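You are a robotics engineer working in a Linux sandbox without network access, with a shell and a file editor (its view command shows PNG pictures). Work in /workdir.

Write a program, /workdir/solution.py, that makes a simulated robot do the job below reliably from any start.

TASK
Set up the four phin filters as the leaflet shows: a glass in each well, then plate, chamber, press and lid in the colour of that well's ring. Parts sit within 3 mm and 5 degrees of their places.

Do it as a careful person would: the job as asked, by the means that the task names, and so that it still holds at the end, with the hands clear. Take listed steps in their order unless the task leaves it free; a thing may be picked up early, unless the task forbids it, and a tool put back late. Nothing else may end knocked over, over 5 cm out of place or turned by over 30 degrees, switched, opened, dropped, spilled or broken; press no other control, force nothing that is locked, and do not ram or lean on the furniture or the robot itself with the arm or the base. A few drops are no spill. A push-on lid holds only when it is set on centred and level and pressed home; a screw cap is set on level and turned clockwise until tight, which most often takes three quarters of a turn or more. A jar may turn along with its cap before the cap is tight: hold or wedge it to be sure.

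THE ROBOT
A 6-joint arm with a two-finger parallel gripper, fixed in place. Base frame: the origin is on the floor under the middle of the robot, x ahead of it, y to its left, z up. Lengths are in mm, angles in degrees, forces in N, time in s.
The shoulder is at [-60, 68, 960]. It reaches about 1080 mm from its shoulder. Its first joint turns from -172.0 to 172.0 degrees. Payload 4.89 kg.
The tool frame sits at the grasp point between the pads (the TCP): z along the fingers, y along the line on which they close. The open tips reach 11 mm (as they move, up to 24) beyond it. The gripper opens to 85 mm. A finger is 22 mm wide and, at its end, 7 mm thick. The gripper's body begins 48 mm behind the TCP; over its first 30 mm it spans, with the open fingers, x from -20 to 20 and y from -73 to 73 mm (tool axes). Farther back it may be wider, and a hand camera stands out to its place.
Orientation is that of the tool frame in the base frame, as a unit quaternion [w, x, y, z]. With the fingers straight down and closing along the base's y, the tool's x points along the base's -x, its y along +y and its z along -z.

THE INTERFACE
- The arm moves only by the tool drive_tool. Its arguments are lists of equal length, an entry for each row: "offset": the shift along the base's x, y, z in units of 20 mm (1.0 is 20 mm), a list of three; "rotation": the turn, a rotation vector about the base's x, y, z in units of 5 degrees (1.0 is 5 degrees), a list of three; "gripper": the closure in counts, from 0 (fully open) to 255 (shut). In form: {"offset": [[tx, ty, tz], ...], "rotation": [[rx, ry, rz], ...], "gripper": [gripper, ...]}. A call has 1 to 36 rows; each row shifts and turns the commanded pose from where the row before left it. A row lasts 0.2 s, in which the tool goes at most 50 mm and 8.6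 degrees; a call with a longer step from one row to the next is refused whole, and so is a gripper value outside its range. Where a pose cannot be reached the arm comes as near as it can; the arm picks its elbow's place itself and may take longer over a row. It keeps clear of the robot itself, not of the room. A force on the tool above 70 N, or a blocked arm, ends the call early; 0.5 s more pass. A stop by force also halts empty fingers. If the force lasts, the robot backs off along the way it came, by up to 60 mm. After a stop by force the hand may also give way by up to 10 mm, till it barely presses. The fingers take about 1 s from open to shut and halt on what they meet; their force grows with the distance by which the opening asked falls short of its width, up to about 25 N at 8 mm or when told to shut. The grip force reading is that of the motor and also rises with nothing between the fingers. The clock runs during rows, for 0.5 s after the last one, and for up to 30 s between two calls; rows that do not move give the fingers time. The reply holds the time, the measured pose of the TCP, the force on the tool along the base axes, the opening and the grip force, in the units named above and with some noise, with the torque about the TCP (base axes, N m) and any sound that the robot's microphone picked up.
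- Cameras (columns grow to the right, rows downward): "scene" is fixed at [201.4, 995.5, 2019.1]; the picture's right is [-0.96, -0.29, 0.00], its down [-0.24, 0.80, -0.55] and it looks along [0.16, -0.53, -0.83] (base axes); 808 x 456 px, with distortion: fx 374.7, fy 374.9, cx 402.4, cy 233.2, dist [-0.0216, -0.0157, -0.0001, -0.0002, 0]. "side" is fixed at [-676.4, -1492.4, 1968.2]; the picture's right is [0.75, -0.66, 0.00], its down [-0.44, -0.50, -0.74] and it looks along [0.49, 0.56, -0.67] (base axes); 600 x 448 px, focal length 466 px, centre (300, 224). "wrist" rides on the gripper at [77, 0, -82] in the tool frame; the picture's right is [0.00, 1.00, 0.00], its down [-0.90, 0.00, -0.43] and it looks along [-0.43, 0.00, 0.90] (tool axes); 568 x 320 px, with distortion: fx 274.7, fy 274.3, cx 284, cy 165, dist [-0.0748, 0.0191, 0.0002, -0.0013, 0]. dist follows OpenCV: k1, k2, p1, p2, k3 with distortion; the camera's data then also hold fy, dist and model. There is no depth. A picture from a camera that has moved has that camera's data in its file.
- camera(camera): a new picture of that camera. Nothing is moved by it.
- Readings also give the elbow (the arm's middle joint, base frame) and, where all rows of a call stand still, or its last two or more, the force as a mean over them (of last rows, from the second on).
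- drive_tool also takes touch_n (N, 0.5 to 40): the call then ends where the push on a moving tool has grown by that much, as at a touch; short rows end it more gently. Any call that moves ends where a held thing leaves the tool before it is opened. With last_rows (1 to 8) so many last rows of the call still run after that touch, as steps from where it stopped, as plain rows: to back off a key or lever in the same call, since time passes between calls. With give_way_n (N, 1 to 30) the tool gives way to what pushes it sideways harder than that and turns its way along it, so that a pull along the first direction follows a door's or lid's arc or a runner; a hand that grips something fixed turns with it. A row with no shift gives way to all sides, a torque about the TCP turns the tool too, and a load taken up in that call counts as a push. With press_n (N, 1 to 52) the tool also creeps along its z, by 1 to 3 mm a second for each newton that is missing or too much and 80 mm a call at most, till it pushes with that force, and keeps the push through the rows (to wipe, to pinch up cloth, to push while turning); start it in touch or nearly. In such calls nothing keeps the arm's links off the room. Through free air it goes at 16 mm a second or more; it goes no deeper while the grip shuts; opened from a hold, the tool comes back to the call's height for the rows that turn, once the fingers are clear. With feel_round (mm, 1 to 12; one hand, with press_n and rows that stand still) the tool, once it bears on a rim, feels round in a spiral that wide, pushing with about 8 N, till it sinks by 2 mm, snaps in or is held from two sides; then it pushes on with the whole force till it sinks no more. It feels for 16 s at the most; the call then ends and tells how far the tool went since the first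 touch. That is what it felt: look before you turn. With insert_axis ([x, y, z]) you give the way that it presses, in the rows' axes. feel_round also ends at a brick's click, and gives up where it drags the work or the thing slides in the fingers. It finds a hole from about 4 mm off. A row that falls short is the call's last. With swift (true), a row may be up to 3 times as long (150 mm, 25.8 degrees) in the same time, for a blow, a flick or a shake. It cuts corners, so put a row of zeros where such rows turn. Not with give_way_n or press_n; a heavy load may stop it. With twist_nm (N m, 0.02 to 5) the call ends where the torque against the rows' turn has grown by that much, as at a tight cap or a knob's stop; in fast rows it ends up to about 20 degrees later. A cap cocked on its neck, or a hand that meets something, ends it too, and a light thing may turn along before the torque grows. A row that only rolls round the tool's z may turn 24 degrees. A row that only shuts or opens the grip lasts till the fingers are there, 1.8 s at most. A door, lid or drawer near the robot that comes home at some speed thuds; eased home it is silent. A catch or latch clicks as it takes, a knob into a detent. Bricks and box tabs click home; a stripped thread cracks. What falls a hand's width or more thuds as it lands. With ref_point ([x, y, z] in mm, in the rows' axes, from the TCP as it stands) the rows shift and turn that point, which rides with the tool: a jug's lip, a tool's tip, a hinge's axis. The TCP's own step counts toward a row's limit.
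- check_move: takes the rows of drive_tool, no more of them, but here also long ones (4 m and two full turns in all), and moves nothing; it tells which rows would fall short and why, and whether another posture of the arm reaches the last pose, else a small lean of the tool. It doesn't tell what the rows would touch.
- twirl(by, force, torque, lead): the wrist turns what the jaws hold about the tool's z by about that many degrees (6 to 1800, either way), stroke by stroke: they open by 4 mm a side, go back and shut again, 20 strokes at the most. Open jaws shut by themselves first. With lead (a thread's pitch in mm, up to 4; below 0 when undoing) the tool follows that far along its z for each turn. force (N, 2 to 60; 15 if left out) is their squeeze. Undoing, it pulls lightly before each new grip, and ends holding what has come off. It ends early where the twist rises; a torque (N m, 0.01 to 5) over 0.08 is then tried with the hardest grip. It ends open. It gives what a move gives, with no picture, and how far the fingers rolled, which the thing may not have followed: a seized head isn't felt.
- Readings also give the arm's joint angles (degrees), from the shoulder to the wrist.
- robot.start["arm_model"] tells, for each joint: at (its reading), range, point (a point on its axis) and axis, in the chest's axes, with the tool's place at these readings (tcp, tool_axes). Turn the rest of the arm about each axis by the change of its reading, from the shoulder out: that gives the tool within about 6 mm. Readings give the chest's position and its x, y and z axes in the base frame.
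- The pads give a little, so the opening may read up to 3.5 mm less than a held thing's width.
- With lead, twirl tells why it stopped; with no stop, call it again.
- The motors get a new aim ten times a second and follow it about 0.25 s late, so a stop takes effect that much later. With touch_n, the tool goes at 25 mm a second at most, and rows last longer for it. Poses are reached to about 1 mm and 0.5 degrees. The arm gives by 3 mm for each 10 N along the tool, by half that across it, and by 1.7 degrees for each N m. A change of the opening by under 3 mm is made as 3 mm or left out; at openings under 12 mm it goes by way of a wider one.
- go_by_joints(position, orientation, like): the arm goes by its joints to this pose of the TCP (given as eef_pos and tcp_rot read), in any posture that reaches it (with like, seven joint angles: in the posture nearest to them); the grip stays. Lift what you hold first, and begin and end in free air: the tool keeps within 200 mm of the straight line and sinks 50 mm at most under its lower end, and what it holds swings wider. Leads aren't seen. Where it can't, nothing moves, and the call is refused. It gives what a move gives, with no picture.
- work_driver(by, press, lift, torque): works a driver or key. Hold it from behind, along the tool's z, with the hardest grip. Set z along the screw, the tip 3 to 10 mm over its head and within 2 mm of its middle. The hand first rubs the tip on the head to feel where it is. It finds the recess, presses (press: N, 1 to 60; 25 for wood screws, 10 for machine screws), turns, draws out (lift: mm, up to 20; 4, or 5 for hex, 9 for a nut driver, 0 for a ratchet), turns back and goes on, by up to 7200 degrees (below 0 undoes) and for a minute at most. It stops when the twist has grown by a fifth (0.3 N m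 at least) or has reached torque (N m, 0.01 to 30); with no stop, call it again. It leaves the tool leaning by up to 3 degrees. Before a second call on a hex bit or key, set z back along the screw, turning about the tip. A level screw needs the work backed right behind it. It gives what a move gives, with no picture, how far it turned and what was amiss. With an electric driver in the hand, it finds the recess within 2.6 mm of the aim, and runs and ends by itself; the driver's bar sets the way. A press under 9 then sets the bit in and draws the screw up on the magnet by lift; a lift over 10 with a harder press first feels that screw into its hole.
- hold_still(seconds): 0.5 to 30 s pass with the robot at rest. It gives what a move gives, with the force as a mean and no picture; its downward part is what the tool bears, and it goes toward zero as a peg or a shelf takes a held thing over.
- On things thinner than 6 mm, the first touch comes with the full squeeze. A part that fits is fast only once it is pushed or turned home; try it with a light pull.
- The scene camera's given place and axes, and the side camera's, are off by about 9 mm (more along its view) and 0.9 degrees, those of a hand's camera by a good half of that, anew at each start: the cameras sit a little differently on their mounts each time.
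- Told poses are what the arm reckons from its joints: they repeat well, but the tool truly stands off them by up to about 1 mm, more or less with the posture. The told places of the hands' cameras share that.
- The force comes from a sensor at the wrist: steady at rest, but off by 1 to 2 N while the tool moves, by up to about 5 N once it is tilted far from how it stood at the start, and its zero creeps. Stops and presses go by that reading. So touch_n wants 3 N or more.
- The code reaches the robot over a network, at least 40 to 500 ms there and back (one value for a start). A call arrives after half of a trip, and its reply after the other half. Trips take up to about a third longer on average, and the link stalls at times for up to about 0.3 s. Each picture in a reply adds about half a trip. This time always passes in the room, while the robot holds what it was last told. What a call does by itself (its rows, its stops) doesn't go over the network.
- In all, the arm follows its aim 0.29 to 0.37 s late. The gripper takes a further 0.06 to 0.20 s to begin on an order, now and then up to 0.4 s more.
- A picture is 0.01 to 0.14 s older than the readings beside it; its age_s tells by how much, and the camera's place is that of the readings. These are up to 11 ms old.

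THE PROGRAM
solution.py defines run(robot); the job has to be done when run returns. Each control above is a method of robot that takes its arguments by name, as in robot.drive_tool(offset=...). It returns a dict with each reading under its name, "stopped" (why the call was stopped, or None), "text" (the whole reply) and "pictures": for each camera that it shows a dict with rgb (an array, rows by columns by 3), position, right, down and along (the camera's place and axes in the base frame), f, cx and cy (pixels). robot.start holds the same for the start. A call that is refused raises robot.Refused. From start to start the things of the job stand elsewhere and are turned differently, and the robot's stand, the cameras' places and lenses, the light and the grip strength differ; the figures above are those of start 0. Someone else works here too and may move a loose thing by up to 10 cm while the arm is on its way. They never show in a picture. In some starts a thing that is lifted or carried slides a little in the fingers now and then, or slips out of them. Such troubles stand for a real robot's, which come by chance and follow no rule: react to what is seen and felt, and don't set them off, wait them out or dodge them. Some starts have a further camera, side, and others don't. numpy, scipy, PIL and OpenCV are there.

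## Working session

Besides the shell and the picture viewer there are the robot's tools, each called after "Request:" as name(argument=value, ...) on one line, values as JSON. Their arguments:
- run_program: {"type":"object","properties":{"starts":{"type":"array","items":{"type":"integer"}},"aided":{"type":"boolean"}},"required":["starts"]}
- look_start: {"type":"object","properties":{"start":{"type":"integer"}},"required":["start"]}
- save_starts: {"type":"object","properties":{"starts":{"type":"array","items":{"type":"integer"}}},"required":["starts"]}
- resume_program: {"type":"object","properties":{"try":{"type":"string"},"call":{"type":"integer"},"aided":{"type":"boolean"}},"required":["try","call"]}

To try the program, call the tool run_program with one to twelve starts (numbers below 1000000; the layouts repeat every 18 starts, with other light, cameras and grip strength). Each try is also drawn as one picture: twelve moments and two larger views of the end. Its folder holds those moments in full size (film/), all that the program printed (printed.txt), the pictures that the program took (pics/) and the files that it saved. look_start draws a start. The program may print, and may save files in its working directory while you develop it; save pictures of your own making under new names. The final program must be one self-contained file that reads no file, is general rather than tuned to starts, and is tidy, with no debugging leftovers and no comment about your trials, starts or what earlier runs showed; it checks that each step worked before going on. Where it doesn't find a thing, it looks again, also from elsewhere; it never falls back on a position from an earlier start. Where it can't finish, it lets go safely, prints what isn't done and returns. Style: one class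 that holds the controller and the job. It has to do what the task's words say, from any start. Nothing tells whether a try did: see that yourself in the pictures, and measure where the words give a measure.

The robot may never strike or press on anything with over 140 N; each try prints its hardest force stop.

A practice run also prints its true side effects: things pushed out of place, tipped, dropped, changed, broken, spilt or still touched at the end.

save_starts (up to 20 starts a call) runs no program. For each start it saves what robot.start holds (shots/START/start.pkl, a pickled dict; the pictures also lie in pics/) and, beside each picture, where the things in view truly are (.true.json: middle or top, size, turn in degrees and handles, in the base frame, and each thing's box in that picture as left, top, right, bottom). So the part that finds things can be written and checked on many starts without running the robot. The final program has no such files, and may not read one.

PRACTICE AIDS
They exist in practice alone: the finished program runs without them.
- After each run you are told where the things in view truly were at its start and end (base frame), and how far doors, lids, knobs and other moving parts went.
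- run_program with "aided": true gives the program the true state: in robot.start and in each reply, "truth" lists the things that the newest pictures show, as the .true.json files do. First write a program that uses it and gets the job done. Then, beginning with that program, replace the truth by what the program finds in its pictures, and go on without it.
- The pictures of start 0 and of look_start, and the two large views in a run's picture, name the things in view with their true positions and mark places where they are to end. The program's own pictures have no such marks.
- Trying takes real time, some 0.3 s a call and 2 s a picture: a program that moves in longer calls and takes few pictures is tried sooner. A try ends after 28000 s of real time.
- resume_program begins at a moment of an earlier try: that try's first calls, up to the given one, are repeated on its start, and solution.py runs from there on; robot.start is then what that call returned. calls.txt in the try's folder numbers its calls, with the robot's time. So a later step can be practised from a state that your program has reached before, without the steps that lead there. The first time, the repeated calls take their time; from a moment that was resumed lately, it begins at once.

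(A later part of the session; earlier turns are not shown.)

```bash
cd /workdir && ls && cat vision.py
```

```text
build.sh
cal0.py
cam0.py
cases.pkl
chaos.py
collect006.py
controller.py
controller_v1.py
debug.py
debug_v1.py
dev.py
dv.py
fix0.npy
held.pkl
kin.py
layers.pkl
lib0.py
listing.py
main.py
mont.py
o1.txt
o2.txt
pics
press.pkl
prof0.py
rows.pkl
runs
shots
sight.pkl
solution.py
start0
stray.py
t1.py
t10.py
t11.py
t12.py
t13.py
t14.py
t15.py
t16.py
t17.py
t18.py
t19.py
t2.py
t20.py
t3.py
t4.py
t5.py
t6.py
t7.py
t8.py
t9.py
truth.py
v
vision.py
vision_v1.py
"""Sets up four phin filters: a glass in each well, then plate, chamber, press and lid in its ring's colour.

All is measured with the wrist camera, by fitting the parts' outlines to the edges in its pictures.
Lengths are in mm and angles in degrees.
"""
from collections import Counter, namedtuple
from functools import lru_cache
from itertools import combinations, product
from types import SimpleNamespace as Record

import cv2
import numpy as np
from scipy.optimize import least_squares
from scipy.spatial.transform import Rotation

UP = np.array([0.0, 0.0, 1.0])
COLOURS = ("red", "gold", "green", "blue")
ORDER = ("glass", "plate", "chamber", "press", "lid")
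LAYERS = ("ring",) + ORDER

# Every part is a solid of revolution; points are (radius, height over its foot).
#   section: its cut outline              edges: circles that show as edges
#   walls: cones whose outlines show      marks: the edges by which it is searched for when upright
#   paint: where its colour is read       body: circles round its coloured bulk, the first at its waist
Shape = namedtuple("Shape", "section edges walls marks paint body", defaults=((),) * 6)
SHAPES = {
    "ring": Shape(
        edges=((38.2, 0), (26.3, 0)), marks=((38.2, 0), (26.3, 0)), paint=((30, 0), (35, 0))),
    "glass": Shape(
        edges=((28.4, 75), (25.6, 75)), walls=(((24.6, 4), (28.1, 72)),),
        marks=((28.2, 75), (25.6, 75)), paint=((27, 75), (20, 75)),
        body=((26.7, 44), (28, 75), (24.4, 0))),
    "tipped glass": Shape(
        section=((0, 0), (24.4, 0), (28.4, 75), (26, 75), (22.5, 5), (0, 5)),
        edges=((28.4, 75), (24.3, 0)), walls=(((24.6, 4), (28.1, 72)),)),
    "plate": Shape(
        section=((0, 0), (23.5, 0), (23.5, 7), (38.2, 7), (38.2, 9.3), (27.8, 9.3), (27.8, 18),
                 (26.2, 18), (26.2, 9), (0, 9)),
        edges=((38.2, 9.3), (27.8, 18), (26.1, 17.3), (22, 9.3), (23.5, 0)),
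        marks=((38.2, 9.3), (26.6, 17)), paint=((34, 9.3), (26.8, 18), (23, 9)),
        body=((38, 8), (27.8, 18), (23.5, 0))),
    "chamber": Shape(
        section=((0, 0), (24, 0), (25.3, 53), (28, 53), (28, 54), (23.6, 54), (22.7, 3), (0, 3)),
        edges=((28, 54), (23.6, 54), (24, 0)), walls=(((24.1, 3), (25.3, 50)),),
        marks=((28, 54), (23.6, 54)), paint=((25.8, 54), (20, 54)),
        body=((24.7, 28), (28, 54), (24, 0))),
    "press": Shape(
        section=((0, 0), (20.6, 0), (21.1, 3), (2.85, 3), (2.85, 30), (6.45, 30), (6.45, 40), (5.55, 42), (0, 42)),
        edges=((21.1, 3), (5.55, 41.9), (6.45, 30.1), (20.6, 0)),
        walls=(((2.85, 7), (2.85, 29)), ((6.45, 31), (6.45, 40))),
        marks=((21.1, 3), (21.1, 3), (5.55, 41.9)), paint=((19, 3), (3, 42), (3, 30)),
        body=((21, 1.5), (2, 18), (6, 31), (6, 41))),
    "lid": Shape(
        section=((0, 0), (21.5, 0), (21.5, 5), (29.3, 5), (29.3, 6.2), (18, 10), (6.5, 12), (6.9, 21.9),
                 (4, 23.5), (0, 24)),
        edges=((29.3, 6.2), (6.9, 21.9), (6.5, 12), (21.5, 0)), walls=(((6.6, 13), (6.9, 21)),),
        marks=((29.3, 6.2), (29.3, 6.2), (6.9, 21.9)), paint=((26, 7.5), (19, 10)),
        body=((29.3, 5.5), (18, 10), (21.5, 0))),
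}
HEIGHT = {kind: max(z for _, z in SHAPES[kind].edges + SHAPES[kind].section) for kind in LAYERS}
RADIUS = {kind: max(r for r, _ in SHAPES[kind].edges) for kind in LAYERS}
WAIST = {kind: SHAPES[kind].body[0][1] for kind in ORDER}

# How a part is gripped and where it goes.
#   width: between the pads               tip: height of the finger tips over its foot
#   slack: opening added to let it go     girth: between the pads when it has toppled and is held by its waist
#   entry, seat: height of its foot over the rings as it enters what is below, and when it is home
Grip = namedtuple("Grip", "width tip slack girth entry seat", defaults=(0,) * 6)
GRIPS = {
    "ring": Grip(),
    "glass": Grip(56.2, 43, 7, 54.5, 0, -13.7),
    "plate": Grip(56.1, 11, 7, 75.5, 61.3, 54.2),
    "chamber": Grip(51.6, 32, 7, 50, 72.2, 63.3),
    "press": Grip(12.9, 34.5, 3.4, 41.5, 117.3, 66.3),
    "lid": Grip(13.6, 14, 7, 58, 117.3, 111.2),
}

WELL_PITCH = 104.2
CARRIER_SIDE = 210.0
TRAY_DEPTH, TABLE_DEPTH = 22.0, 26.0  # under the rings
LEAFLET_GAP = 160.0  # the hand keeps off a leaflet that leans back from this far behind the carrier's middle
TRIES = 5  # for each part

SHOULDER = np.array([60.0, 0.0, 960.0])
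WRIST_RADIUS = 62.0
PITCH_RANGE = (-42.0, 58.0)  # in which the hand can set a part down
DOWN = Rotation.from_quat([0, 1, 0, 0])
MOUNT = np.array([77.0, 0.0, -81.5])
HAND_BOXES = np.array([((-22, -73, -80), (22, 73, -48)), ((-48, -73, -250), (48, 73, -78)),
                       ((20, -50, -120), (105, 50, -62))], float)


# ---------- geometry
# A pose of the tool is (x, y, z, yaw, pitch, roll); with no turns the fingers point down.

def unit(v):
    return v / np.maximum(np.linalg.norm(v, axis=-1, keepdims=True), 1e-9)


def apart(a, b):
    """The level distance between two places."""
    return np.linalg.norm(np.asarray(a)[..., :2] - np.asarray(b)[..., :2], axis=-1)


def lean(axis):
    return np.degrees(np.arccos(np.clip(axis[2], -1, 1)))


def azimuth(place):
    return np.degrees(np.arctan2(place[1] - SHOULDER[1], place[0] - SHOULDER[0]))


def frame_of(axis):
    """A rotation matrix whose z is the given axis."""
    x = unit(np.cross([0, 1, 0], axis) if abs(axis[1]) < 0.9 else np.cross(axis, UP))
    return np.c_[x, np.cross(axis, x), axis]


def circle(radius, height, count):
    a = np.linspace(0, 2 * np.pi, count, endpoint=False)
    return np.c_[radius * np.cos(a), radius * np.sin(a), np.full(count, float(height))]


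def points_on(part):
    shape = SHAPES[part.kind]
    return part.foot + np.vstack([circle(r, z, 24) for r, z in shape.edges + shape.body]) @ frame_of(part.axis).T


def middle_of(part):
    return part.foot + part.axis * HEIGHT[part.kind] / 2


def toppled(part):
    return lean(part.axis) > 35


def turn_of(pose):
    return Rotation.from_euler("ZYX", np.asarray(pose)[..., 3:], degrees=True) * DOWN


def shifted(pose, by):
    return np.r_[pose[:3] + by, pose[3:]]


def backed(pose, distance):
    """The pose drawn back along the fingers."""
    return shifted(pose, -distance * turn_of(pose).apply(UP))


def eased(start, goal, step=30.0):
    """Poses along a straight way that begins and ends slowly. The short last step makes the arm arrive exactly."""
    length = max(np.linalg.norm(goal[:3] - start[:3]), np.linalg.norm(goal[3:] - start[3:]) * step / 7.5)
    marks = [0.0]
    while length - marks[-1] > 4.5:
        marks.append(marks[-1] + min(step, 6 + marks[-1], max(0.6 * (length - marks[-1]), 2)))
    return start + np.r_[np.array(marks[1:]) / max(length, 1), 1][:, None] * (goal - start)


def wrist_joints(pose):
    """The middles of the wrist's three joints, from the hand back to the forearm, and the arm's heading."""
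    along = turn_of(pose).apply(UP)
    last = pose[:3] - 242.1 * along
    heading = np.radians(azimuth(last)) - np.arcsin(134 / max(apart(last, SHOULDER), 134))
    side = np.array([-np.sin(heading), np.cos(heading), 0])
    second = last - 100 * unit(np.cross(along, side))
    return np.array([last, second, second - 134 * side]), np.degrees(heading)


def spare_reach(pose):
    """How much farther the arm could stretch at a pose, fold up, and turn its last joint."""
    joints, heading = wrist_joints(pose)
    return (809 - np.linalg.norm(joints[2] - SHOULDER), apart(joints[0], SHOULDER) - 280,
            164 - abs(heading - pose[3]))


def within_reach(pose):
    """The pose, drawn toward the shoulder or away from it as far as the arm asks."""
    pose = np.array(pose, float)
    for _ in range(6):
        stretch, fold, _ = np.minimum(spare_reach(pose), 0)
        pose[:2] += unit(pose[:2] - SHOULDER[:2]) * (stretch - fold)
    return pose


def tip_reach(opening):
    """How far the finger tips stand beyond the TCP at an opening."""
    return np.interp(opening, (12, 18, 45, 55, 65, 85), (24.3, 24.2, 21.7, 19.9, 17.8, 11.1))


def finger_boxes(opening):
    """Boxes (lowest corner, highest corner) round the fingers, in the tool frame."""
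    half, tip = opening / 2, tip_reach(opening)
    boxes = []
    for low, high in (((-12, half, tip - 40), (12, half + 12, tip)),
                      ((-18, half + 2, -60), (18, half + 32, tip - 38))):
        boxes += [(low, high), ((low[0], -high[1], low[2]), (high[0], -low[1], high[2]))]
    return np.array(boxes, float)


def clearance(pose, opening, points):
    """The gap between the hand or wrist and the nearest of some points."""
    local = turn_of(pose).inv().apply(points - pose[:3])[:, None]
    boxes = np.vstack([finger_boxes(opening), HAND_BOXES])
    outside = np.maximum(np.maximum(boxes[:, 0] - local, local - boxes[:, 1]), 0)
    wrist = np.linalg.norm(points[:, None] - wrist_joints(pose)[0], axis=2).min() - WRIST_RADIUS
    return min(np.linalg.norm(outside, axis=2).min(), wrist)


def hang(pose, opening, held=None):
    """How far the hand, the wrist and a held part reach down under the TCP."""
    down = turn_of(pose).inv().apply(-UP)
    hand = (np.vstack([finger_boxes(opening), HAND_BOXES]) * down).max(1).sum(1).max()
    wrist = pose[2] - wrist_joints(pose)[0][:, 2].min() + WRIST_RADIUS
    return max(hand, wrist, (points_on(held) @ down).max() if held else 0)


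# ---------- pictures

def white_of(picture):
    """The colour cast of a picture."""
    rgb = picture["rgb"].reshape(-1, 3).astype(float)
    rgb = np.vstack([rgb[rgb.min(1) > 50], np.ones(3)])
    return np.median(rgb / rgb.mean(1, keepdims=True), 0)


def make_view(picture, tcp, axes, opening, white):
    """A wrist picture with its gradients, its colour classes and the tool's pose."""
    rgb = picture["rgb"].astype(np.float32) / white.astype(np.float32)
    soft = cv2.GaussianBlur(rgb, (0, 0), 0.6)
    gradient = [cv2.Sobel(soft, cv2.CV_32F, *d, scale=1 / 8) for d in ((1, 0), (0, 1))]
    hue, sat, value = cv2.split(cv2.cvtColor(soft, cv2.COLOR_RGB2HSV))
    classes = np.dstack([
        ((hue > 335) | (hue < 8)) & (sat > 0.35) & (value > 45),
        (hue > 28) & (hue < 62) & ((sat > 0.55) & (value > 60) | (sat > 0.2) & (value > 225)),
        (hue > 115) & (hue < 175) & (sat > 0.38) & (value > 25),
        (hue > 195) & (hue < 255) & (sat > 0.3) & (value > 45),
    ]).astype(np.float32)
    pale = ((hue > 65) & (hue < 190) & (sat > 0.05) & (sat < 0.38)).astype(np.float32)
    return Record(rgb=rgb, gradient=gradient, classes=classes, pale=pale, tcp=tcp, axes=axes, opening=opening,
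                  focal=np.array([picture["f"], picture.get("fy", picture["f"])]),
                  centre=np.array([picture["cx"], picture["cy"]]) - 0.5,
                  dist=np.array(picture.get("dist", np.zeros(5)), float))


def mount_camera(view, place, turn):
    """Puts the view's camera at a place and turn given in the tool frame."""
    view.eye, view.cam = view.tcp + view.axes @ place, view.axes @ turn
    return view


def distort(view, x, y):
    k1, k2, p1, p2, k3 = view.dist
    r = np.minimum(x * x + y * y, 2.5)
    gain = 1 + r * (k1 + r * (k2 + r * k3))
    return x * gain + 2 * p1 * x * y + p2 * (r + 2 * x * x), y * gain + p1 * (r + 2 * y * y) + 2 * p2 * x * y


def project(view, points):
    q = (points - view.eye) @ view.cam
    depth = np.maximum(q[..., 2], 1.0)
    x, y = np.clip(q[..., 0] / depth, -3, 3), np.clip(q[..., 1] / depth, -3, 3)
    return np.stack(distort(view, x, y), -1) * view.focal + view.centre


def rays(view, pixels):
    goal = (np.asarray(pixels, float) - view.centre) / view.focal
    q = goal.copy()
    for _ in range(8):
        q += goal - np.stack(distort(view, q[..., 0], q[..., 1]), -1)
    return unit(np.concatenate([q, np.ones_like(q[..., :1])], -1) @ view.cam.T)


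def on_level(view, pixels, z):
    d = rays(view, pixels)
    return view.eye + d * (z - view.eye[2]) / np.minimum(d[..., 2:], -0.05)


def sample(image, pixels):
    grid = pixels.astype(np.float32)
    flat = grid.ndim == 2
    out = cv2.remap(image, grid[:, None] if flat else grid, None, cv2.INTER_LINEAR)
    return out[:, 0] if flat else out


def in_sight(view, points):
    """Which points lie in the picture and not behind a finger."""
    pixels = project(view, points)
    seen = ((pixels > 3) & (pixels < np.array(view.rgb.shape[1::-1]) - 4)).all(-1)
    eye = (view.eye - view.tcp) @ view.axes
    way = (points - view.eye) @ view.axes + 1e-9
    for low, high in finger_boxes(view.opening):
        a, b = (low - 1.2 - eye) / way, (high + 1.2 - eye) / way
        enter, leave = np.minimum(a, b).max(-1), np.maximum(a, b).min(-1)
        seen &= ~((enter < leave) & (enter < 1) & (leave > 0))
    return seen


# ---------- fitting parts to pictures

@lru_cache(None)
def solid(kind):
    """The part's section as a mask, four cells a millimetre, by height and radius."""
    mask = np.zeros((330, 170), np.uint8)
    if SHAPES[kind].section:
        cv2.fillPoly(mask, [np.round(np.array(SHAPES[kind].section) * 4 + (0, 4)).astype(np.int32)], 1)
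    return cv2.erode(mask, np.ones((3, 3), np.uint8)).astype(bool)


def hidden_by(kind, points, eye):
    """Which points a part hides from the eye; all in the part's own frame."""
    path = points[:, None] + unit(eye - points)[:, None] * np.arange(0.5, 90, 0.6)[:, None]
    r = np.minimum(np.hypot(path[..., 0], path[..., 1]) * 4 + 0.5, 169).astype(int)
    z = np.clip(path[..., 2] * 4 + 4.5, 0, 329).astype(int)
    return solid(kind)[z, r].any(1)


def outline(view, kind, foot, axis=UP, cover=()):
    """The part's edge points that the view shows, in its own frame, and their normals in the picture."""
    kind = "tipped glass" if kind == "glass" and axis[2] < 0.87 else kind
    frame = frame_of(axis)
    eye = (view.eye - foot) @ frame
    points, tangents = [], []
    for r, z in SHAPES[kind].edges:
        ring = circle(r, z, int(16 + 2 * r))
        points.append(ring)
        tangents.append(np.cross(UP, ring) / r)
    for (r0, z0), (r1, z1) in SHAPES[kind].walls:
        cosine = (r0 + (r1 - r0) * (eye[2] - z0) / (z1 - z0)) / max(np.hypot(eye[0], eye[1]), 1e-6)
        for side in (-1, 1) if abs(cosine) < 0.85 else ():
            a = np.arctan2(eye[1], eye[0]) + side * np.arccos(cosine)
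            ends = np.array([[r * np.cos(a), r * np.sin(a), z] for r, z in ((r0, z0), (r1, z1))])
            line = np.linspace(*ends, int((z1 - z0) / 3) + 2)
            points.append(line)
            tangents.append(np.tile(unit(ends[1] - ends[0]), (len(line), 1)))
    group = np.concatenate([np.full(len(p), i) for i, p in enumerate(points)])
    points, tangents = np.vstack(points), np.vstack(tangents)
    world = foot + points @ frame.T
    shown = ~hidden_by(kind, points, eye)
    for other, place in cover:
        shown &= ~hidden_by(other, world - place, view.eye - place)
    keep = shown & in_sight(view, world)
    along = unit(project(view, world + 0.1 * tangents @ frame.T) - project(view, world))
    return Record(points=points[keep], normals=(along[:, ::-1] * (1, -1))[keep], group=group[keep],
                  share=keep.sum() / max(shown.sum(), 1))


def edge_peaks(view, pixels, normals, reach):
    """Edges that cross each normal: their offsets along it and their strengths (0 to 1), row by row."""
    steps = np.arange(-reach - 1, reach + 1.01, 0.5)
    grid = pixels[:, None] + steps[:, None] * normals[:, None]
    gx, gy = (sample(g, grid) for g in view.gradient)
    nx, ny = normals[:, 0, None, None], normals[:, 1, None, None]
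    across = np.linalg.norm(gx * nx + gy * ny, axis=2)
    askew = np.linalg.norm(gx * ny - gy * nx, axis=2)[:, 2:-2]
    before, here, after = across[:, :-4], across[:, 2:-2], across[:, 4:]
    peak = (here > across[:, 1:-3]) & (here >= across[:, 3:-1])
    shift = np.clip(0.5 * (before - after) / np.minimum(before - 2 * here + after, -1e-6), -0.5, 0.5)
    strength = np.maximum(here - 1.5 * askew - 0.5, 0)
    strength = peak * strength / (strength + 5)
    best = np.argsort(-strength, axis=1)[:, :int(reach / 1.5) + 2]
    return np.take_along_axis(steps[2:-2] + shift, best, 1), np.take_along_axis(strength, best, 1)


def align(offsets, strengths, jacobian, error, doubt, blur):
    """The change of the parameters that lays the outline on the edges. `error` is how far the
    parameters now lie from what was expected, `doubt` how far they may."""
    step = np.zeros(jacobian.shape[1])
    for width in np.geomspace(blur, 0.5, 10):
        miss = offsets - (jacobian @ step)[:, None]
        vote = strengths * np.exp(-0.5 * (miss / width) ** 2)
        vote /= vote.sum(1, keepdims=True) + 0.12
        weight = vote.sum(1) / (2 * width) ** 2
        pull = (vote * miss).sum(1) / (2 * width) ** 2
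        normal = jacobian.T @ (jacobian * weight[:, None]) + np.diag(doubt ** -2.0)
        step += np.linalg.solve(normal, jacobian.T @ pull - (error + step) / doubt ** 2)
    return step


def agreement(offsets, strengths, shifts, width=0.9):
    """For each outline point, how well an edge lies at the given shift along its normal."""
    return (np.minimum(strengths * 2.5, 1) * np.exp(-0.5 * ((offsets - shifts[..., None]) / width) ** 2)).max(-1)


def fit_part(views, kind, foot, axis=UP, doubt=(5, 5, 0.01, 0.01, 0.01), search=3.0, cover=(), basis=np.eye(3)):
    """Fits a part's pose to the edges in some views. `doubt` bounds the shifts (mm) along the columns
    of `basis` and the tilts (degrees) about its first two; `search` is how far off the guess may be."""
    foot, axis, doubt = np.array(foot, float), np.array(axis, float), np.array(doubt, float)
    error, result = np.zeros(5), Record(kind=kind, foot=foot, axis=axis, score=0.0, share=0.0)
    middle = max(z for _, z in SHAPES[kind].edges) * 0.8
    for stage in range(4):
        rows, shares = [], []
        for view in views:
            line = outline(view, kind, foot, axis, cover)
            shares.append(line.share)
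            if len(line.points) < 20:
                continue
            world = foot + line.points @ frame_of(axis).T
            pixels = project(view, world)
            lever = world - foot - middle * axis
            moves = list(basis.T) + [np.radians(1) * np.cross(b, lever) for b in basis.T[:2]]
            jacobian = np.stack([((project(view, world + m) - pixels) * line.normals).sum(1) for m in moves], 1)
            reach = 3 + (np.ceil(search * np.abs(jacobian[:, :2]).max()) if stage == 0 else 0)
            rows.append((*edge_peaks(view, pixels, line.normals, reach), jacobian))
        if not rows:
            return result
        width = min(r[0].shape[1] for r in rows)
        offsets, strengths = (np.vstack([r[i][:, :width] for r in rows]) for i in (0, 1))
        jacobian = np.vstack([r[2] for r in rows])
        if stage == 0:
            spans = [np.linspace(-search, search, 2 * int(search / 0.7) + 1) if d > 1.5 else [0] for d in doubt[:3]]
            grid = np.stack(np.meshgrid(*spans, [0], [0]), -1).reshape(-1, 5)
            fits = [agreement(offsets[::2], strengths[::2], g @ jacobian[::2].T, 1.2).mean(1)
                    for g in np.array_split(grid, len(grid) // 500 + 1)]
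            step = grid[np.argmax(np.concatenate(fits))]
        elif stage < 3:
            step = align(offsets, strengths, jacobian, error, doubt, 1.4 if stage == 1 else 0.8)
        else:
            score = agreement(offsets, strengths, np.zeros(len(offsets))).mean()
            return Record(kind=kind, foot=foot, axis=axis, score=score, share=max(shares))
        error += step
        tilted = Rotation.from_rotvec(basis[:, :2] @ step[3:], degrees=True).apply(axis)
        foot, axis = foot + basis @ step[:3] + middle * (axis - tilted), tilted


def colour_shares(view, kind, foot, axis=UP):
    """The share of each colour, and last of the glass's tint, on the part's surface."""
    points = foot + np.vstack([circle(r, z, 24) for r, z in SHAPES[kind].paint]) @ frame_of(axis).T
    points = points[in_sight(view, points)]
    if len(points) < 8:
        return np.zeros(5)
    pixels = project(view, points)
    return np.r_[sample(view.classes, pixels).mean(0), sample(view.pale, pixels).mean()]


# ---------- finding parts

def candidates(view, kind, level, around, span, count=8):
    """Places within `span` of `around` where an upright part of a kind may stand on a level."""
    cell = max(1.0, (view.eye[2] - level) / 250)
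    ticks = np.arange(-span - 42, span + 42, cell)
    grid = np.stack(np.meshgrid(around[0] + ticks, around[1] + ticks, [0.0]), -1)[:, :, 0]
    total, fields = 0, {}
    for r, z in SHAPES[kind].marks:
        if z not in fields:
            plane = grid + (0, 0, level + z)
            flat = cv2.GaussianBlur(sample(view.rgb, project(view, plane)), (0, 0), 0.7)
            seen = cv2.resize(in_sight(view, plane[::3, ::3]).astype(np.float32), flat.shape[1::-1])
            gx, gy = (cv2.Sobel(flat, cv2.CV_32F, *d, scale=1 / 8) for d in ((1, 0), (0, 1)))
            power = (gx * gx + gy * gy).sum(2) + 9
            fields[z] = (seen * (gx * gx - gy * gy).sum(2) / power, seen * 2 * (gx * gy).sum(2) / power)
        half = int(r / cell) + 3
        x, y = np.meshgrid(*[np.arange(-half, half + 1, dtype=np.float32)] * 2)
        band = np.exp(-0.5 * ((np.hypot(x, y) - r / cell) / 0.9) ** 2)
        band /= band.sum()
        turn = 2 * np.arctan2(y, x)
        for field, wave in zip(fields[z], (np.cos(turn), np.sin(turn))):
            total = total + cv2.filter2D(field, -1, band * wave, borderType=cv2.BORDER_CONSTANT)
    total /= len(SHAPES[kind].marks)
    peaks = (total == cv2.dilate(total, np.ones((11, 11), np.uint8))) & (total > 0.27)
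    return grid[peaks][np.argsort(-total[peaks])[:count]] + (0, 0, level)


def find_upright(view, kind, level, around, span):
    """Upright parts of a kind on a level, each with its colour (None for a glass)."""
    found = []
    for place in candidates(view, kind, level, around, span):
        shares = colour_shares(view, kind, place)
        if shares[4] > 0.75 if kind == "glass" else shares[:4].max() > 0.4:
            part = fit_part([view], kind, place, doubt=(5, 5, 1, 0.01, 0.01))
            part.colour = None if kind == "glass" else COLOURS[np.argmax(shares[:4])]
            if part.score > 0.55 and part.share > 0.5:
                found.append(part)
    return found


def colour_field(view, colour):
    """For each pixel, how much it speaks for a part of a colour (-0.5 to 0.5); 0 on the fingers."""
    own = view.pale if colour is None else view.classes[..., COLOURS.index(colour)]
    pixels = np.stack(np.meshgrid(*map(np.arange, own.shape[::-1])), -1)
    free = in_sight(view, view.eye + 250 * rays(view, pixels))
    return cv2.GaussianBlur((np.maximum(own, 0.3 * view.classes.max(2)) - 0.5) * free, (0, 0), 1.0)


def silhouette_scores(views, fields, kind, waists, axes):
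    """For many poses of a part, how well it fills a patch of its colour in each view."""
    model = np.vstack([circle(r, z - WAIST[kind], 6 + int(r / 2)) for r, z in SHAPES[kind].body])
    across = unit(np.cross(axes, (0.6, 0.64, 0.48)))
    points = waists[:, None] + model @ np.stack([across, np.cross(axes, across), axes], 1)
    ways, total = circle(1, 0, 14)[:, :2], 0
    for view, field in zip(views, fields):
        pixels = project(view, points)
        border = np.take_along_axis(pixels, (pixels @ ways.T).argmax(1)[..., None], 1)
        contrast = sample(field, border - 2 * ways) - sample(field, border + 2 * ways)
        total = total + sample(field, pixels).mean(1) + 0.7 * contrast.mean(1)
    return total


def rough_poses(views, kind, colour, around, known):
    """Likely (waist, axis) pairs for a part near a place, where none of the known parts explains its colour."""
    fields, chance = [colour_field(v, colour) for v in views], np.random.default_rng(0)
    grid = around + np.mgrid[-220:221:5, -220:221:5, 0:180:5].reshape(3, -1, 36).transpose(1, 2, 0)
    hull = grid[np.mean([sample(f, project(v, grid)) for v, f in zip(views, fields)], 0) > 0.3]
    for part in known:
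        if part.colour == colour:
            x, y, z = ((hull - part.foot) @ frame_of(part.axis)).T
            hull = hull[(np.hypot(x, y) > RADIUS[part.kind]) | (z < -15) | (z > HEIGHT[part.kind] + 3)]
    if not len(hull):
        return []
    waists, axes = hull[chance.integers(len(hull), size=1000)], unit(chance.normal(size=(1000, 3)))
    for spread in np.geomspace(6, 0.7, 12):
        noise = chance.normal(size=(2, 32, len(axes), 3)) * spread * (np.arange(32) > 0)[:, None, None]
        waists, axes = (waists + noise[0]).reshape(-1, 3), unit(axes + noise[1] / 16).reshape(-1, 3)
        order = np.argsort(-silhouette_scores(views, fields, kind, waists, axes))
        _, best_in_cell = np.unique(np.floor(np.c_[waists / 24, axes / 0.7][order]), axis=0, return_index=True)
        kept = order[np.sort(best_in_cell)[:150]]
        waists, axes = waists[kept], axes[kept]
    poses = []
    for waist, axis in zip(waists, axes):
        if all(np.linalg.norm(waist - w) + 30 * np.linalg.norm(axis - a) > 12 for w, a in poses):
            poses.append((waist, axis))
    return poses[:20]


def find_strays(views, kind, colour, around, known):
    """Parts of a kind in any attitude near a place on the trays' level, the best fit first."""
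    doubt, found = (5, 5, 5, 10, 10), []
    fits = [fit_part(views, kind, waist - WAIST[kind] * way * axis, way * axis, doubt, 2.5)
            for waist, axis in rough_poses(views, kind, colour, around, known) for way in (1, -1)]
    fits = [fit_part(views, kind, p.foot, p.axis, doubt, 5) for p in sorted(fits, key=lambda p: -p.score)[:14]]
    for part in sorted(fits, key=lambda p: -p.score):
        others = found + [p for p in known if p.kind == kind]
        new = all(np.linalg.norm(middle_of(part) - middle_of(p)) > RADIUS[kind] for p in others)
        if new and points_on(part)[:, 2].min() > around[2] - 9:
            part.colour = colour
            found.append(part)
    return found


def overlap(view, part, other):
    """Whether two findings are of one thing: they stand in one place, or share a colour and a line of sight."""
    rim = project(view, part.foot + SHAPES[part.kind].marks[0][1] * UP)
    behind = on_level(view, rim, other.foot[2] + SHAPES[other.kind].marks[0][1])
    in_line = part.view is view and part.colour == other.colour and apart(behind, other.foot) < 30
    return in_line or np.linalg.norm(part.foot - other.foot) < 32
```

```bash
cd /workdir && sed -n 1,400p controller.py
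```

```text
class PhinSetter:
    """Drives the arm, keeps track of the parts and builds the four filters layer by layer.

    A step that goes wrong raises RuntimeError; `build` then looks at what is there and tries again.
    """

    def __init__(self, robot):
        self.robot = robot
        self.read(robot.start)
        self.count = 0
        self.told_turn = turn_of(self.pose).inv() * self.camera_turn(robot.start["pictures"]["wrist"])
        self.mount = (MOUNT, self.told_turn.as_matrix())
        self.white = None
        self.wells = {}
        self.leaflet = None
        self.layers = dict.fromkeys(COLOURS, 0)
        self.loose = []
        self.held = None
        self.vacated = []
        self.last_place = None
        self.grasps = []
        self.tries = Counter()
        self.trouble = None

    @staticmethod
    def require(condition, trouble):
        if not condition:
            raise RuntimeError(trouble)

    def attempt(self, step, *arguments):
        """Runs a step; False if it went wrong."""
        try:
            step(*arguments)
        except (RuntimeError, self.robot.Refused) as trouble:
            self.trouble = trouble
            return False
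        return True

    # ----- the arm

    def read(self, reply):
        self.state, self.opening = reply, reply["gripper_width"]
        angles = (Rotation.from_quat(np.roll(reply["tcp_rot"], -1)) * DOWN.inv()).as_euler("ZYX", degrees=True)
        joints = reply["joint angles"]
        angles[0] += 360 * np.round((joints[0] - joints[6] - angles[0]) / 360)
        self.pose = np.r_[reply["eef_pos"], angles]

    def drive(self, poses, **options):
        """Runs rows through the poses; False if something stopped them. Raises if a held part is lost."""
        poses = np.vstack([self.pose, poses, poses[-1]])
        turns = turn_of(poses)
        offsets = np.diff(poses[:, :3], axis=0) / 20
        rotations = (turns[1:] * turns[:-1].inv()).as_rotvec(degrees=True) / 5
        for rows in np.array_split(np.arange(len(offsets)), -(-len(offsets) // 36)):
            self.read(self.robot.drive_tool(offset=offsets[rows].tolist(), rotation=rotations[rows].tolist(),
                                            gripper=[self.count] * len(rows), **options))
            stopped = self.state["stopped"] or ""
            halted = stopped or "out of reach" in self.state["text"]
            if self.held and "left the tool" in stopped:
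                self.set_opening(0)
            if self.held and self.opening < self.held.width - 8:
                self.held, self.last_place = None, self.pose[:3]
                raise RuntimeError("the part slipped out of the fingers")
            if halted:
                return False
        return True

    def move(self, goal, step=30.0):
        return self.drive([within_reach(p) for p in eased(self.pose, goal, step)])

    def feel_to(self, goal, step=4.5):
        """Creeps toward a pose; False if the hand touches something on the way."""
        rows = int(max(np.linalg.norm(goal[:3] - self.pose[:3]), np.linalg.norm(goal[3:] - self.pose[3:])) / step) + 1
        return self.drive(np.linspace(self.pose, goal, rows + 1)[1:], touch_n=4)

    def travel(self, goal):
        """Goes to a pose, or to above it, without coming near anything that stands on the table."""
        way = np.vstack([self.pose, [within_reach(p) for p in eased(self.pose, goal)]])
        safe = np.array([self.skyline(p) + hang(p, self.opening, self.held) for p in way])
        rows = np.arange(len(way))
        way[:, 2] = np.maximum(way[:, 2], (safe - 25 * abs(rows[:, None] - rows)).max(1))
        return self.drive([within_reach(p) for p in (*eased(self.pose, way[0]), *way[1:])])

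    def approach(self, goal):
        """Travels to above a pose and feels its way down to it."""
        self.require(self.travel(goal), "the arm didn't get to its place")
        self.require(self.feel_to(goal), "something was in the way")

    def rise(self):
        """Goes straight up, clear even of parts that lie on one another."""
        self.move(shifted(self.pose, max(self.tray + 230 - self.pose[2], 0) * UP))

    def set_opening(self, width):
        self.count = int(np.clip(round(3 * (85.2 - width)), 0, 255))
        self.read(self.robot.drive_tool(offset=[[0, 0, 0]], rotation=[[0, 0, 0]], gripper=[self.count]))

    # ----- the camera

    @staticmethod
    def camera_turn(picture):
        return Rotation.from_matrix(np.c_[picture["right"], picture["down"], picture["along"]])

    def look(self):
        picture = self.robot.camera(camera="wrist")["pictures"]["wrist"]
        white = white_of(picture) if self.white is None else self.white
        axes = (self.camera_turn(picture) * self.told_turn.inv()).as_matrix()
        view = make_view(picture, self.pose[:3], axes, self.opening, white)
        view.white = white
        return mount_camera(view, *self.mount)

    def look_from(self, pose):
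        self.travel(pose)
        return self.look()

    def viewpoint(self, target, depth, yaw, pitch, roll=0.0, above=0.0):
        """The pose from which the camera, `depth` higher than a target, sees it `above` degrees over its middle."""
        pose = np.array([0, 0, 0, yaw, pitch, roll], float)
        place, turn = self.mount
        ray = turn_of(pose).apply(turn @ (0, -np.tan(np.radians(above)), 1))
        return shifted(pose, target + ray * depth / ray[2] - turn_of(pose).apply(place))

    # ----- the carrier

    @property
    def middle(self):
        return np.mean(list(self.wells.values()), 0)

    @property
    def tray(self):
        return self.middle[2] - TRAY_DEPTH

    @staticmethod
    def rings_in(view, level, around, span):
        """The carrier's rings that a view shows, by colour."""
        rings = {}
        for place in candidates(view, "ring", level, around, span):
            if colour_shares(view, "ring", place)[:4].max() > 0.5:
                ring = fit_part([view], "ring", place, doubt=(5, 5, 10, 0.01, 0.01), search=5)
                shares = colour_shares(view, "ring", ring.foot)[:4]
                if ring.score > 0.85 and ring.share > 0.6 and shares.max() > 0.5:
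                    rings[COLOURS[np.argmax(shares)]] = ring.foot
        return rings

    def rings_anywhere(self, view):
        """The most rings of the right spacing that a view shows on any one level."""
        best = {}
        for depth in np.geomspace(240, 520, 22):
            level = view.eye[2] - depth
            rings = self.rings_in(view, level, on_level(view, view.centre, level), depth * 0.9)
            gaps = [apart(a, b) / WELL_PITCH for a, b in combinations(rings.values(), 2)]
            if len(rings) > len(best) and all(min(abs(g - 1), abs(g - 2 ** 0.5)) < 0.08 for g in gaps):
                best = rings
            if len(best) == 4:
                break
        return best

    def swing(self, goal):
        """Goes to a pose on a curve round the robot."""
        while abs(azimuth(goal) - azimuth(self.pose)) > 60:
            by = np.copysign(45, azimuth(goal) - azimuth(self.pose))
            place = SHOULDER + Rotation.from_euler("z", by, degrees=True).apply(self.pose[:3] - SHOULDER)
            if not self.move(np.r_[place, azimuth(place), 0, 0]):
                return
        self.move(goal)

    def find_carrier(self):
        """Looks round the robot until all four rings are in one picture."""
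        height, first = max(self.pose[2], 1040), azimuth(self.pose)
        self.move(shifted(self.pose, (height - self.pose[2]) * UP))
        for radius, pitch in ((560, 10), (400, 15), (680, 0)):
            for heading in sorted(np.arange(-120, 121, 40), key=lambda h: abs(h - first / 2) + abs(h) / 3):
                way = np.array([np.cos(np.radians(heading)), np.sin(np.radians(heading))])
                goal = np.r_[SHOULDER[:2] + radius * way, height, heading, pitch, 0]
                for _ in range(3):
                    self.swing(goal)
                    view = self.look()
                    rings = self.rings_anywhere(view)
                    if len(rings) == 4:
                        self.wells, self.white = rings, view.white
                        self.leaflet = self.middle + (LEAFLET_GAP, 0, -TABLE_DEPTH)
                        return
                    if not rings:
                        break
                    middle = np.mean(list(rings.values()), 0)
                    goal = self.viewpoint(middle, height + 90 - middle[2], azimuth(middle), 10)
        raise RuntimeError("the carrier with its four rings wasn't found")

    def calibrate(self):
        """Finds the camera's true mount, and the wells, from the rings as seen from several sides."""
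        stands = ((0, -10, 0), (70, 8, 0), (140, 22, 0), (-70, 8, 0), (-150, 22, 0), (-30, 12, -130), (-30, 12, 130))
        sightings = []
        for number, (turn, pitch, aside) in enumerate(stands):
            self.move(self.viewpoint(self.middle + (0, aside, 0), 235, azimuth(self.middle) + turn, pitch, above=4))
            view = self.look()
            for colour, foot in self.rings_in(view, self.middle[2], self.middle, 120).items():
                sightings.append((number, COLOURS.index(colour), view.tcp, view.axes, (foot - view.eye) @ view.cam))
        self.require(len(sightings) >= 18, "the rings were seen too seldom")
        stand, well, tcp, axes, seen = map(np.array, zip(*sightings))

        def unpack(x):
            """The mount, the wells, and how far the tool stood off its reading for each picture."""
            turn = self.told_turn * Rotation.from_rotvec(x[3:6], degrees=True)
            return x[:3], turn.as_matrix(), np.c_[x[7:15].reshape(4, 2), np.full(4, x[6])], x[15:].reshape(-1, 3)

        def misses(x):
            place, turn, wells, slips = unpack(x)
            miss = (np.einsum("ni,nij->nj", wells[well] - tcp - slips[stand], axes) - place) @ turn - seen
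            depth = (miss * unit(seen)).sum(1, keepdims=True)
            return np.r_[(miss - depth * unit(seen)).ravel() / 0.12, depth.ravel(), x[15:] / 0.4, x[3:6] / 0.5]

        corners = np.ravel([self.wells[c][:2] for c in COLOURS])
        guess = np.r_[MOUNT, 0, 0, 0, self.middle[2], corners, np.zeros(3 * len(stands))]
        place, turn, wells, slips = unpack(least_squares(misses, guess, loss="soft_l1", f_scale=1.5).x)
        self.require(abs(slips).max() < 1.5, "the sightings of the rings disagree")
        self.mount, self.wells = (place, turn), dict(zip(COLOURS, wells))

    def follow_carrier(self):
        """Moves the wells along if the carrier is seen to stand elsewhere."""
        view, found = self.look_from(self.viewpoint(self.middle, 340, azimuth(self.middle), 20)), {}
        for colour, layer in self.layers.items():
            kind = {"glass": "ring", "press": "chamber"}.get(LAYERS[layer], LAYERS[layer])
            for part in find_upright(view, kind, self.middle[2] + GRIPS[kind].seat, self.middle, 200):
                if part.colour == colour:
                    found[colour] = complex(*part.foot[:2])
        if len(found) < 3:
            return
        old, new = np.array([(complex(*self.wells[c][:2]), found[c]) for c in found]).T
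        turn = np.exp(1j * np.angle(np.vdot(old - old.mean(), new - new.mean())))
        shift = new.mean() - turn * old.mean()
        if abs(new - old).max() > 3 and abs(turn * old + shift - new).max() < 2:
            for well in self.wells.values():
                moved = turn * complex(*well[:2]) + shift
                well[:2] = moved.real, moved.imag

    # ----- the stacks

    def seat_of(self, colour, kind):
        return self.wells[colour] + GRIPS[kind].seat * UP

    def stacked(self):
        return [Record(kind=kind, colour=None if kind == "glass" else c, foot=self.seat_of(c, kind), axis=UP)
                for c in COLOURS for kind in LAYERS[:self.layers[c] + 1]]

    def covered(self, colour):
        """Whether a loose part lies over a well."""
        return any(apart(points_on(part), self.wells[colour]).min() < 40 for part in self.loose)

    def see_layer(self, view, colour, layer):
        """The part of a layer as a view shows it in a well; None unless it sits there properly."""
        kind = LAYERS[layer]
        seat = self.seat_of(colour, kind)
        if kind == "press":
            cover = (("chamber", self.seat_of(colour, "chamber")),)
            part = fit_part([view], kind, seat, doubt=(4, 4, 0.3, 0.5, 0.5), search=4, cover=cover)
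        else:
            part = fit_part([view], kind, seat, doubt=(4, 4, 1.5, 2, 2), search=5)
        part.colour = None if kind == "glass" else colour
        coloured = kind == "glass" or colour_shares(view, kind, part.foot, part.axis)[COLOURS.index(colour)] > 0.3
        seated = apart(part.foot, seat) < 5 and abs(part.foot[2] - seat[2]) < 2.5 and lean(part.axis) < 3.5
        return part if part.score > 0.55 and coloured and seated else None

    def over_well(self, colour, layer, yaw, pitch=0.0, roll=0.0):
        """The pose from which the camera sees a layer of a stack beside whatever is held."""
        kind = LAYERS[layer]
        return self.viewpoint(self.seat_of(colour, kind) + HEIGHT[kind] * UP, 205, yaw, pitch, roll, above=19)

    def check_layer(self, colour, layer):
        """Like see_layer, but goes to look, from up to three sides."""
        ahead = azimuth(self.wells[colour])
        for yaw, pitch in (self.pose[3:5].clip((-np.inf, 0), (np.inf, 25)), (ahead - 70, 0), (ahead + 70, 0)):
            part = self.see_layer(self.look_from(self.over_well(colour, layer, yaw, pitch)), colour, layer)
            if part:
                return part
        return None

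    def check_new_layer(self, colour):
        """Whether the next part sits in a well. It counts as done unless it is off centre and must be set again."""
        layer = self.layers[colour]
        part = self.check_layer(colour, layer + 1)
        if part:
            self.forget(part)
            if part.kind == "press" or apart(middle_of(part), self.wells[colour]) < 0.8 + 0.6 * self.tries[colour, layer]:
                self.layers[colour] += 1
            else:
                self.remember(part)
        return part is not None

    def check_stacks(self):
        """Takes back the top layer of each stack on which it isn't seen to sit."""
        for colour, layer in self.layers.items():
            if layer and not self.covered(colour) and not self.check_layer(colour, layer):
                self.layers[colour] -= 1
                self.last_place = self.wells[colour]

    # ----- the loose parts

    def kinds_left(self):
        return ORDER[min(self.layers.values()):]

    def forget(self, part):
        self.loose = [p for p in self.loose if np.linalg.norm(middle_of(p) - middle_of(part)) > 20]

    def remember(self, part):
        """Lists a part that was measured well; it is a stray unless it stands upright on a tray."""
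        self.forget(part)
        part.stray = lean(part.axis) > 3 or abs(part.foot[2] - self.tray) > 2
        part.trust, part.view = 1.5 if part.stray else 0.9, None
        self.loose.append(part)

    def wanted(self, kind, colour):
        """The loose parts that would do, the one to take first in front."""
        return sorted((p for p in self.loose if p.kind == kind and p.colour in (None, colour)), key=self.urgency)

    def urgency(self, part):
        """Strays go first, then the parts near the carrier, so that few are carried over others."""
        failures = sum(apart(foot, part.foot) < 10 for foot, _ in self.grasps)
        return apart(part.foot, self.middle) + 1000 * (failures // 2 - part.stray + (part.trust < 0.5))

    def scan(self, view):
        """Brings the list of loose parts up to date with a view."""
        for part in self.loose:
            again = fit_part([view], part.kind, part.foot, part.axis, doubt=(3, 3, 0.3, 0.3, 0.3))
            if again.share > 0.6 and apart(part.foot, view.eye) < 220:
                if again.score > (0.45 if part.stray else 0.55):
                    part.foot, part.view = again.foot, view
                else:
                    part.trust *= 0.5
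        around = on_level(view, view.centre - (0, 20), self.tray)
        for kind in self.kinds_left():
            for part in find_upright(view, kind, self.tray, around, min(view.eye[2] - self.tray, 260)):
                if apart(part.foot, list(self.wells.values())).min() > 70:
                    part.trust, part.view, part.stray = part.score * part.share ** 0.5, view, False
                    self.loose.append(part)
        kept = []
        for part in sorted(self.loose, key=lambda p: -p.trust):
            if part.trust > 0.25 and not any(overlap(view, part, other) for other in kept):
                kept.append(part)
        self.loose = kept

    def survey(self, done, wide=False):
        """Looks over the trays on both sides of the carrier, and if `wide` all round, until `done` holds."""
        stands = [(ahead, side * way, 0, 12) for way in (1, -1) for ahead, side in ((25, 200), (25, 370), (-90, 280))]
        stands += [(ahead, side, yaw, pitch) for ahead, yaw, pitch in ((-30, 35, 5), (-190, -25, 15))
                   for side in range(-480, 481, 160) if wide]
        for ahead, side, yaw, pitch in stands:
            if not done():
                self.scan(self.look_from(np.r_[self.middle + (ahead, side, 190), yaw, pitch, 0]))

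    def examine(self, place, kind, colour, turn):
        """Looks at a place from four sides for parts in any attitude. Returns doubtful places to look at again."""
        place, views = np.r_[place[:2], self.tray], []
        for side in (-150, -70, 10, 100):
            views.append(self.look_from(self.viewpoint(place + 30 * UP, 280, azimuth(place) + side + turn, 0)))
            self.scan(views[-1])
        known = self.stacked() + [p for p in self.loose if p.kind != kind and p.trust > 0.65]
        found = find_strays(views, kind, None if kind == "glass" else colour, place, known)
        for part in found:
            if part.score > 0.53:
                self.remember(part)
        return [middle_of(part) for part in found if 0.33 < part.score <= 0.53][:1]

    def search(self, kind, colour, count=1):
        """Looks for parts until enough are known: where the last one was, on the trays, then all over the table."""
        def done():
            parts = self.wanted(kind, colour)
            return len(parts) >= count or any(p.stray for p in parts)

        start = self.middle if self.last_place is None else self.last_place
        places = [self.middle + (ahead, side, 0) for ahead in (-130, 60) for side in range(-400, 401, 200)]
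        places = [start] + sorted(places, key=lambda place: apart(place, start))
        for number in range(16):
            if done() or not places:
                break
            self.rise()
            self.set_opening(85)
            places[:1] = self.examine(places[0], kind, colour, 12 * (number % 4)) [:number % 3 < 2]
            if number == 1:
                self.survey(done, wide=True)
        self.require(self.wanted(kind, colour), "it wasn't found")

    # ----- room for the hand

    def skyline(self, place):
        """The height at which anything passes safely over a place."""
        tops = [self.middle[2]] + [self.tray + HEIGHT[kind] for kind in self.kinds_left()]
        for part in self.stacked() + [p for p in self.loose if p.stray]:
            top = max(part.foot[2], part.foot[2] + HEIGHT[part.kind] * part.axis[2])
            top += RADIUS[part.kind] * np.hypot(*part.axis[:2])
            tops.append(top - 0.7 * max(apart(place, part.foot) - 130, 0))
        ahead, aside = place[:2] - self.leaflet[:2]
        tops.append(self.leaflet[2] + min(3 * (ahead + 60), 280, 3 * (350 - abs(aside))))
        return max(tops) + 22

    def obstacles(self, but=None):
        """Points on the parts, the carrier and the leaflet."""
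        x, y = (self.wells["red"] - self.middle)[:2]
        top = np.mgrid[-0.5:0.5:15j, -0.5:0.5:15j, 0:1].reshape(3, -1).T * CARRIER_SIDE
        carrier = self.middle + Rotation.from_euler("z", np.arctan2(y, x) + np.pi / 4).apply(top)
```

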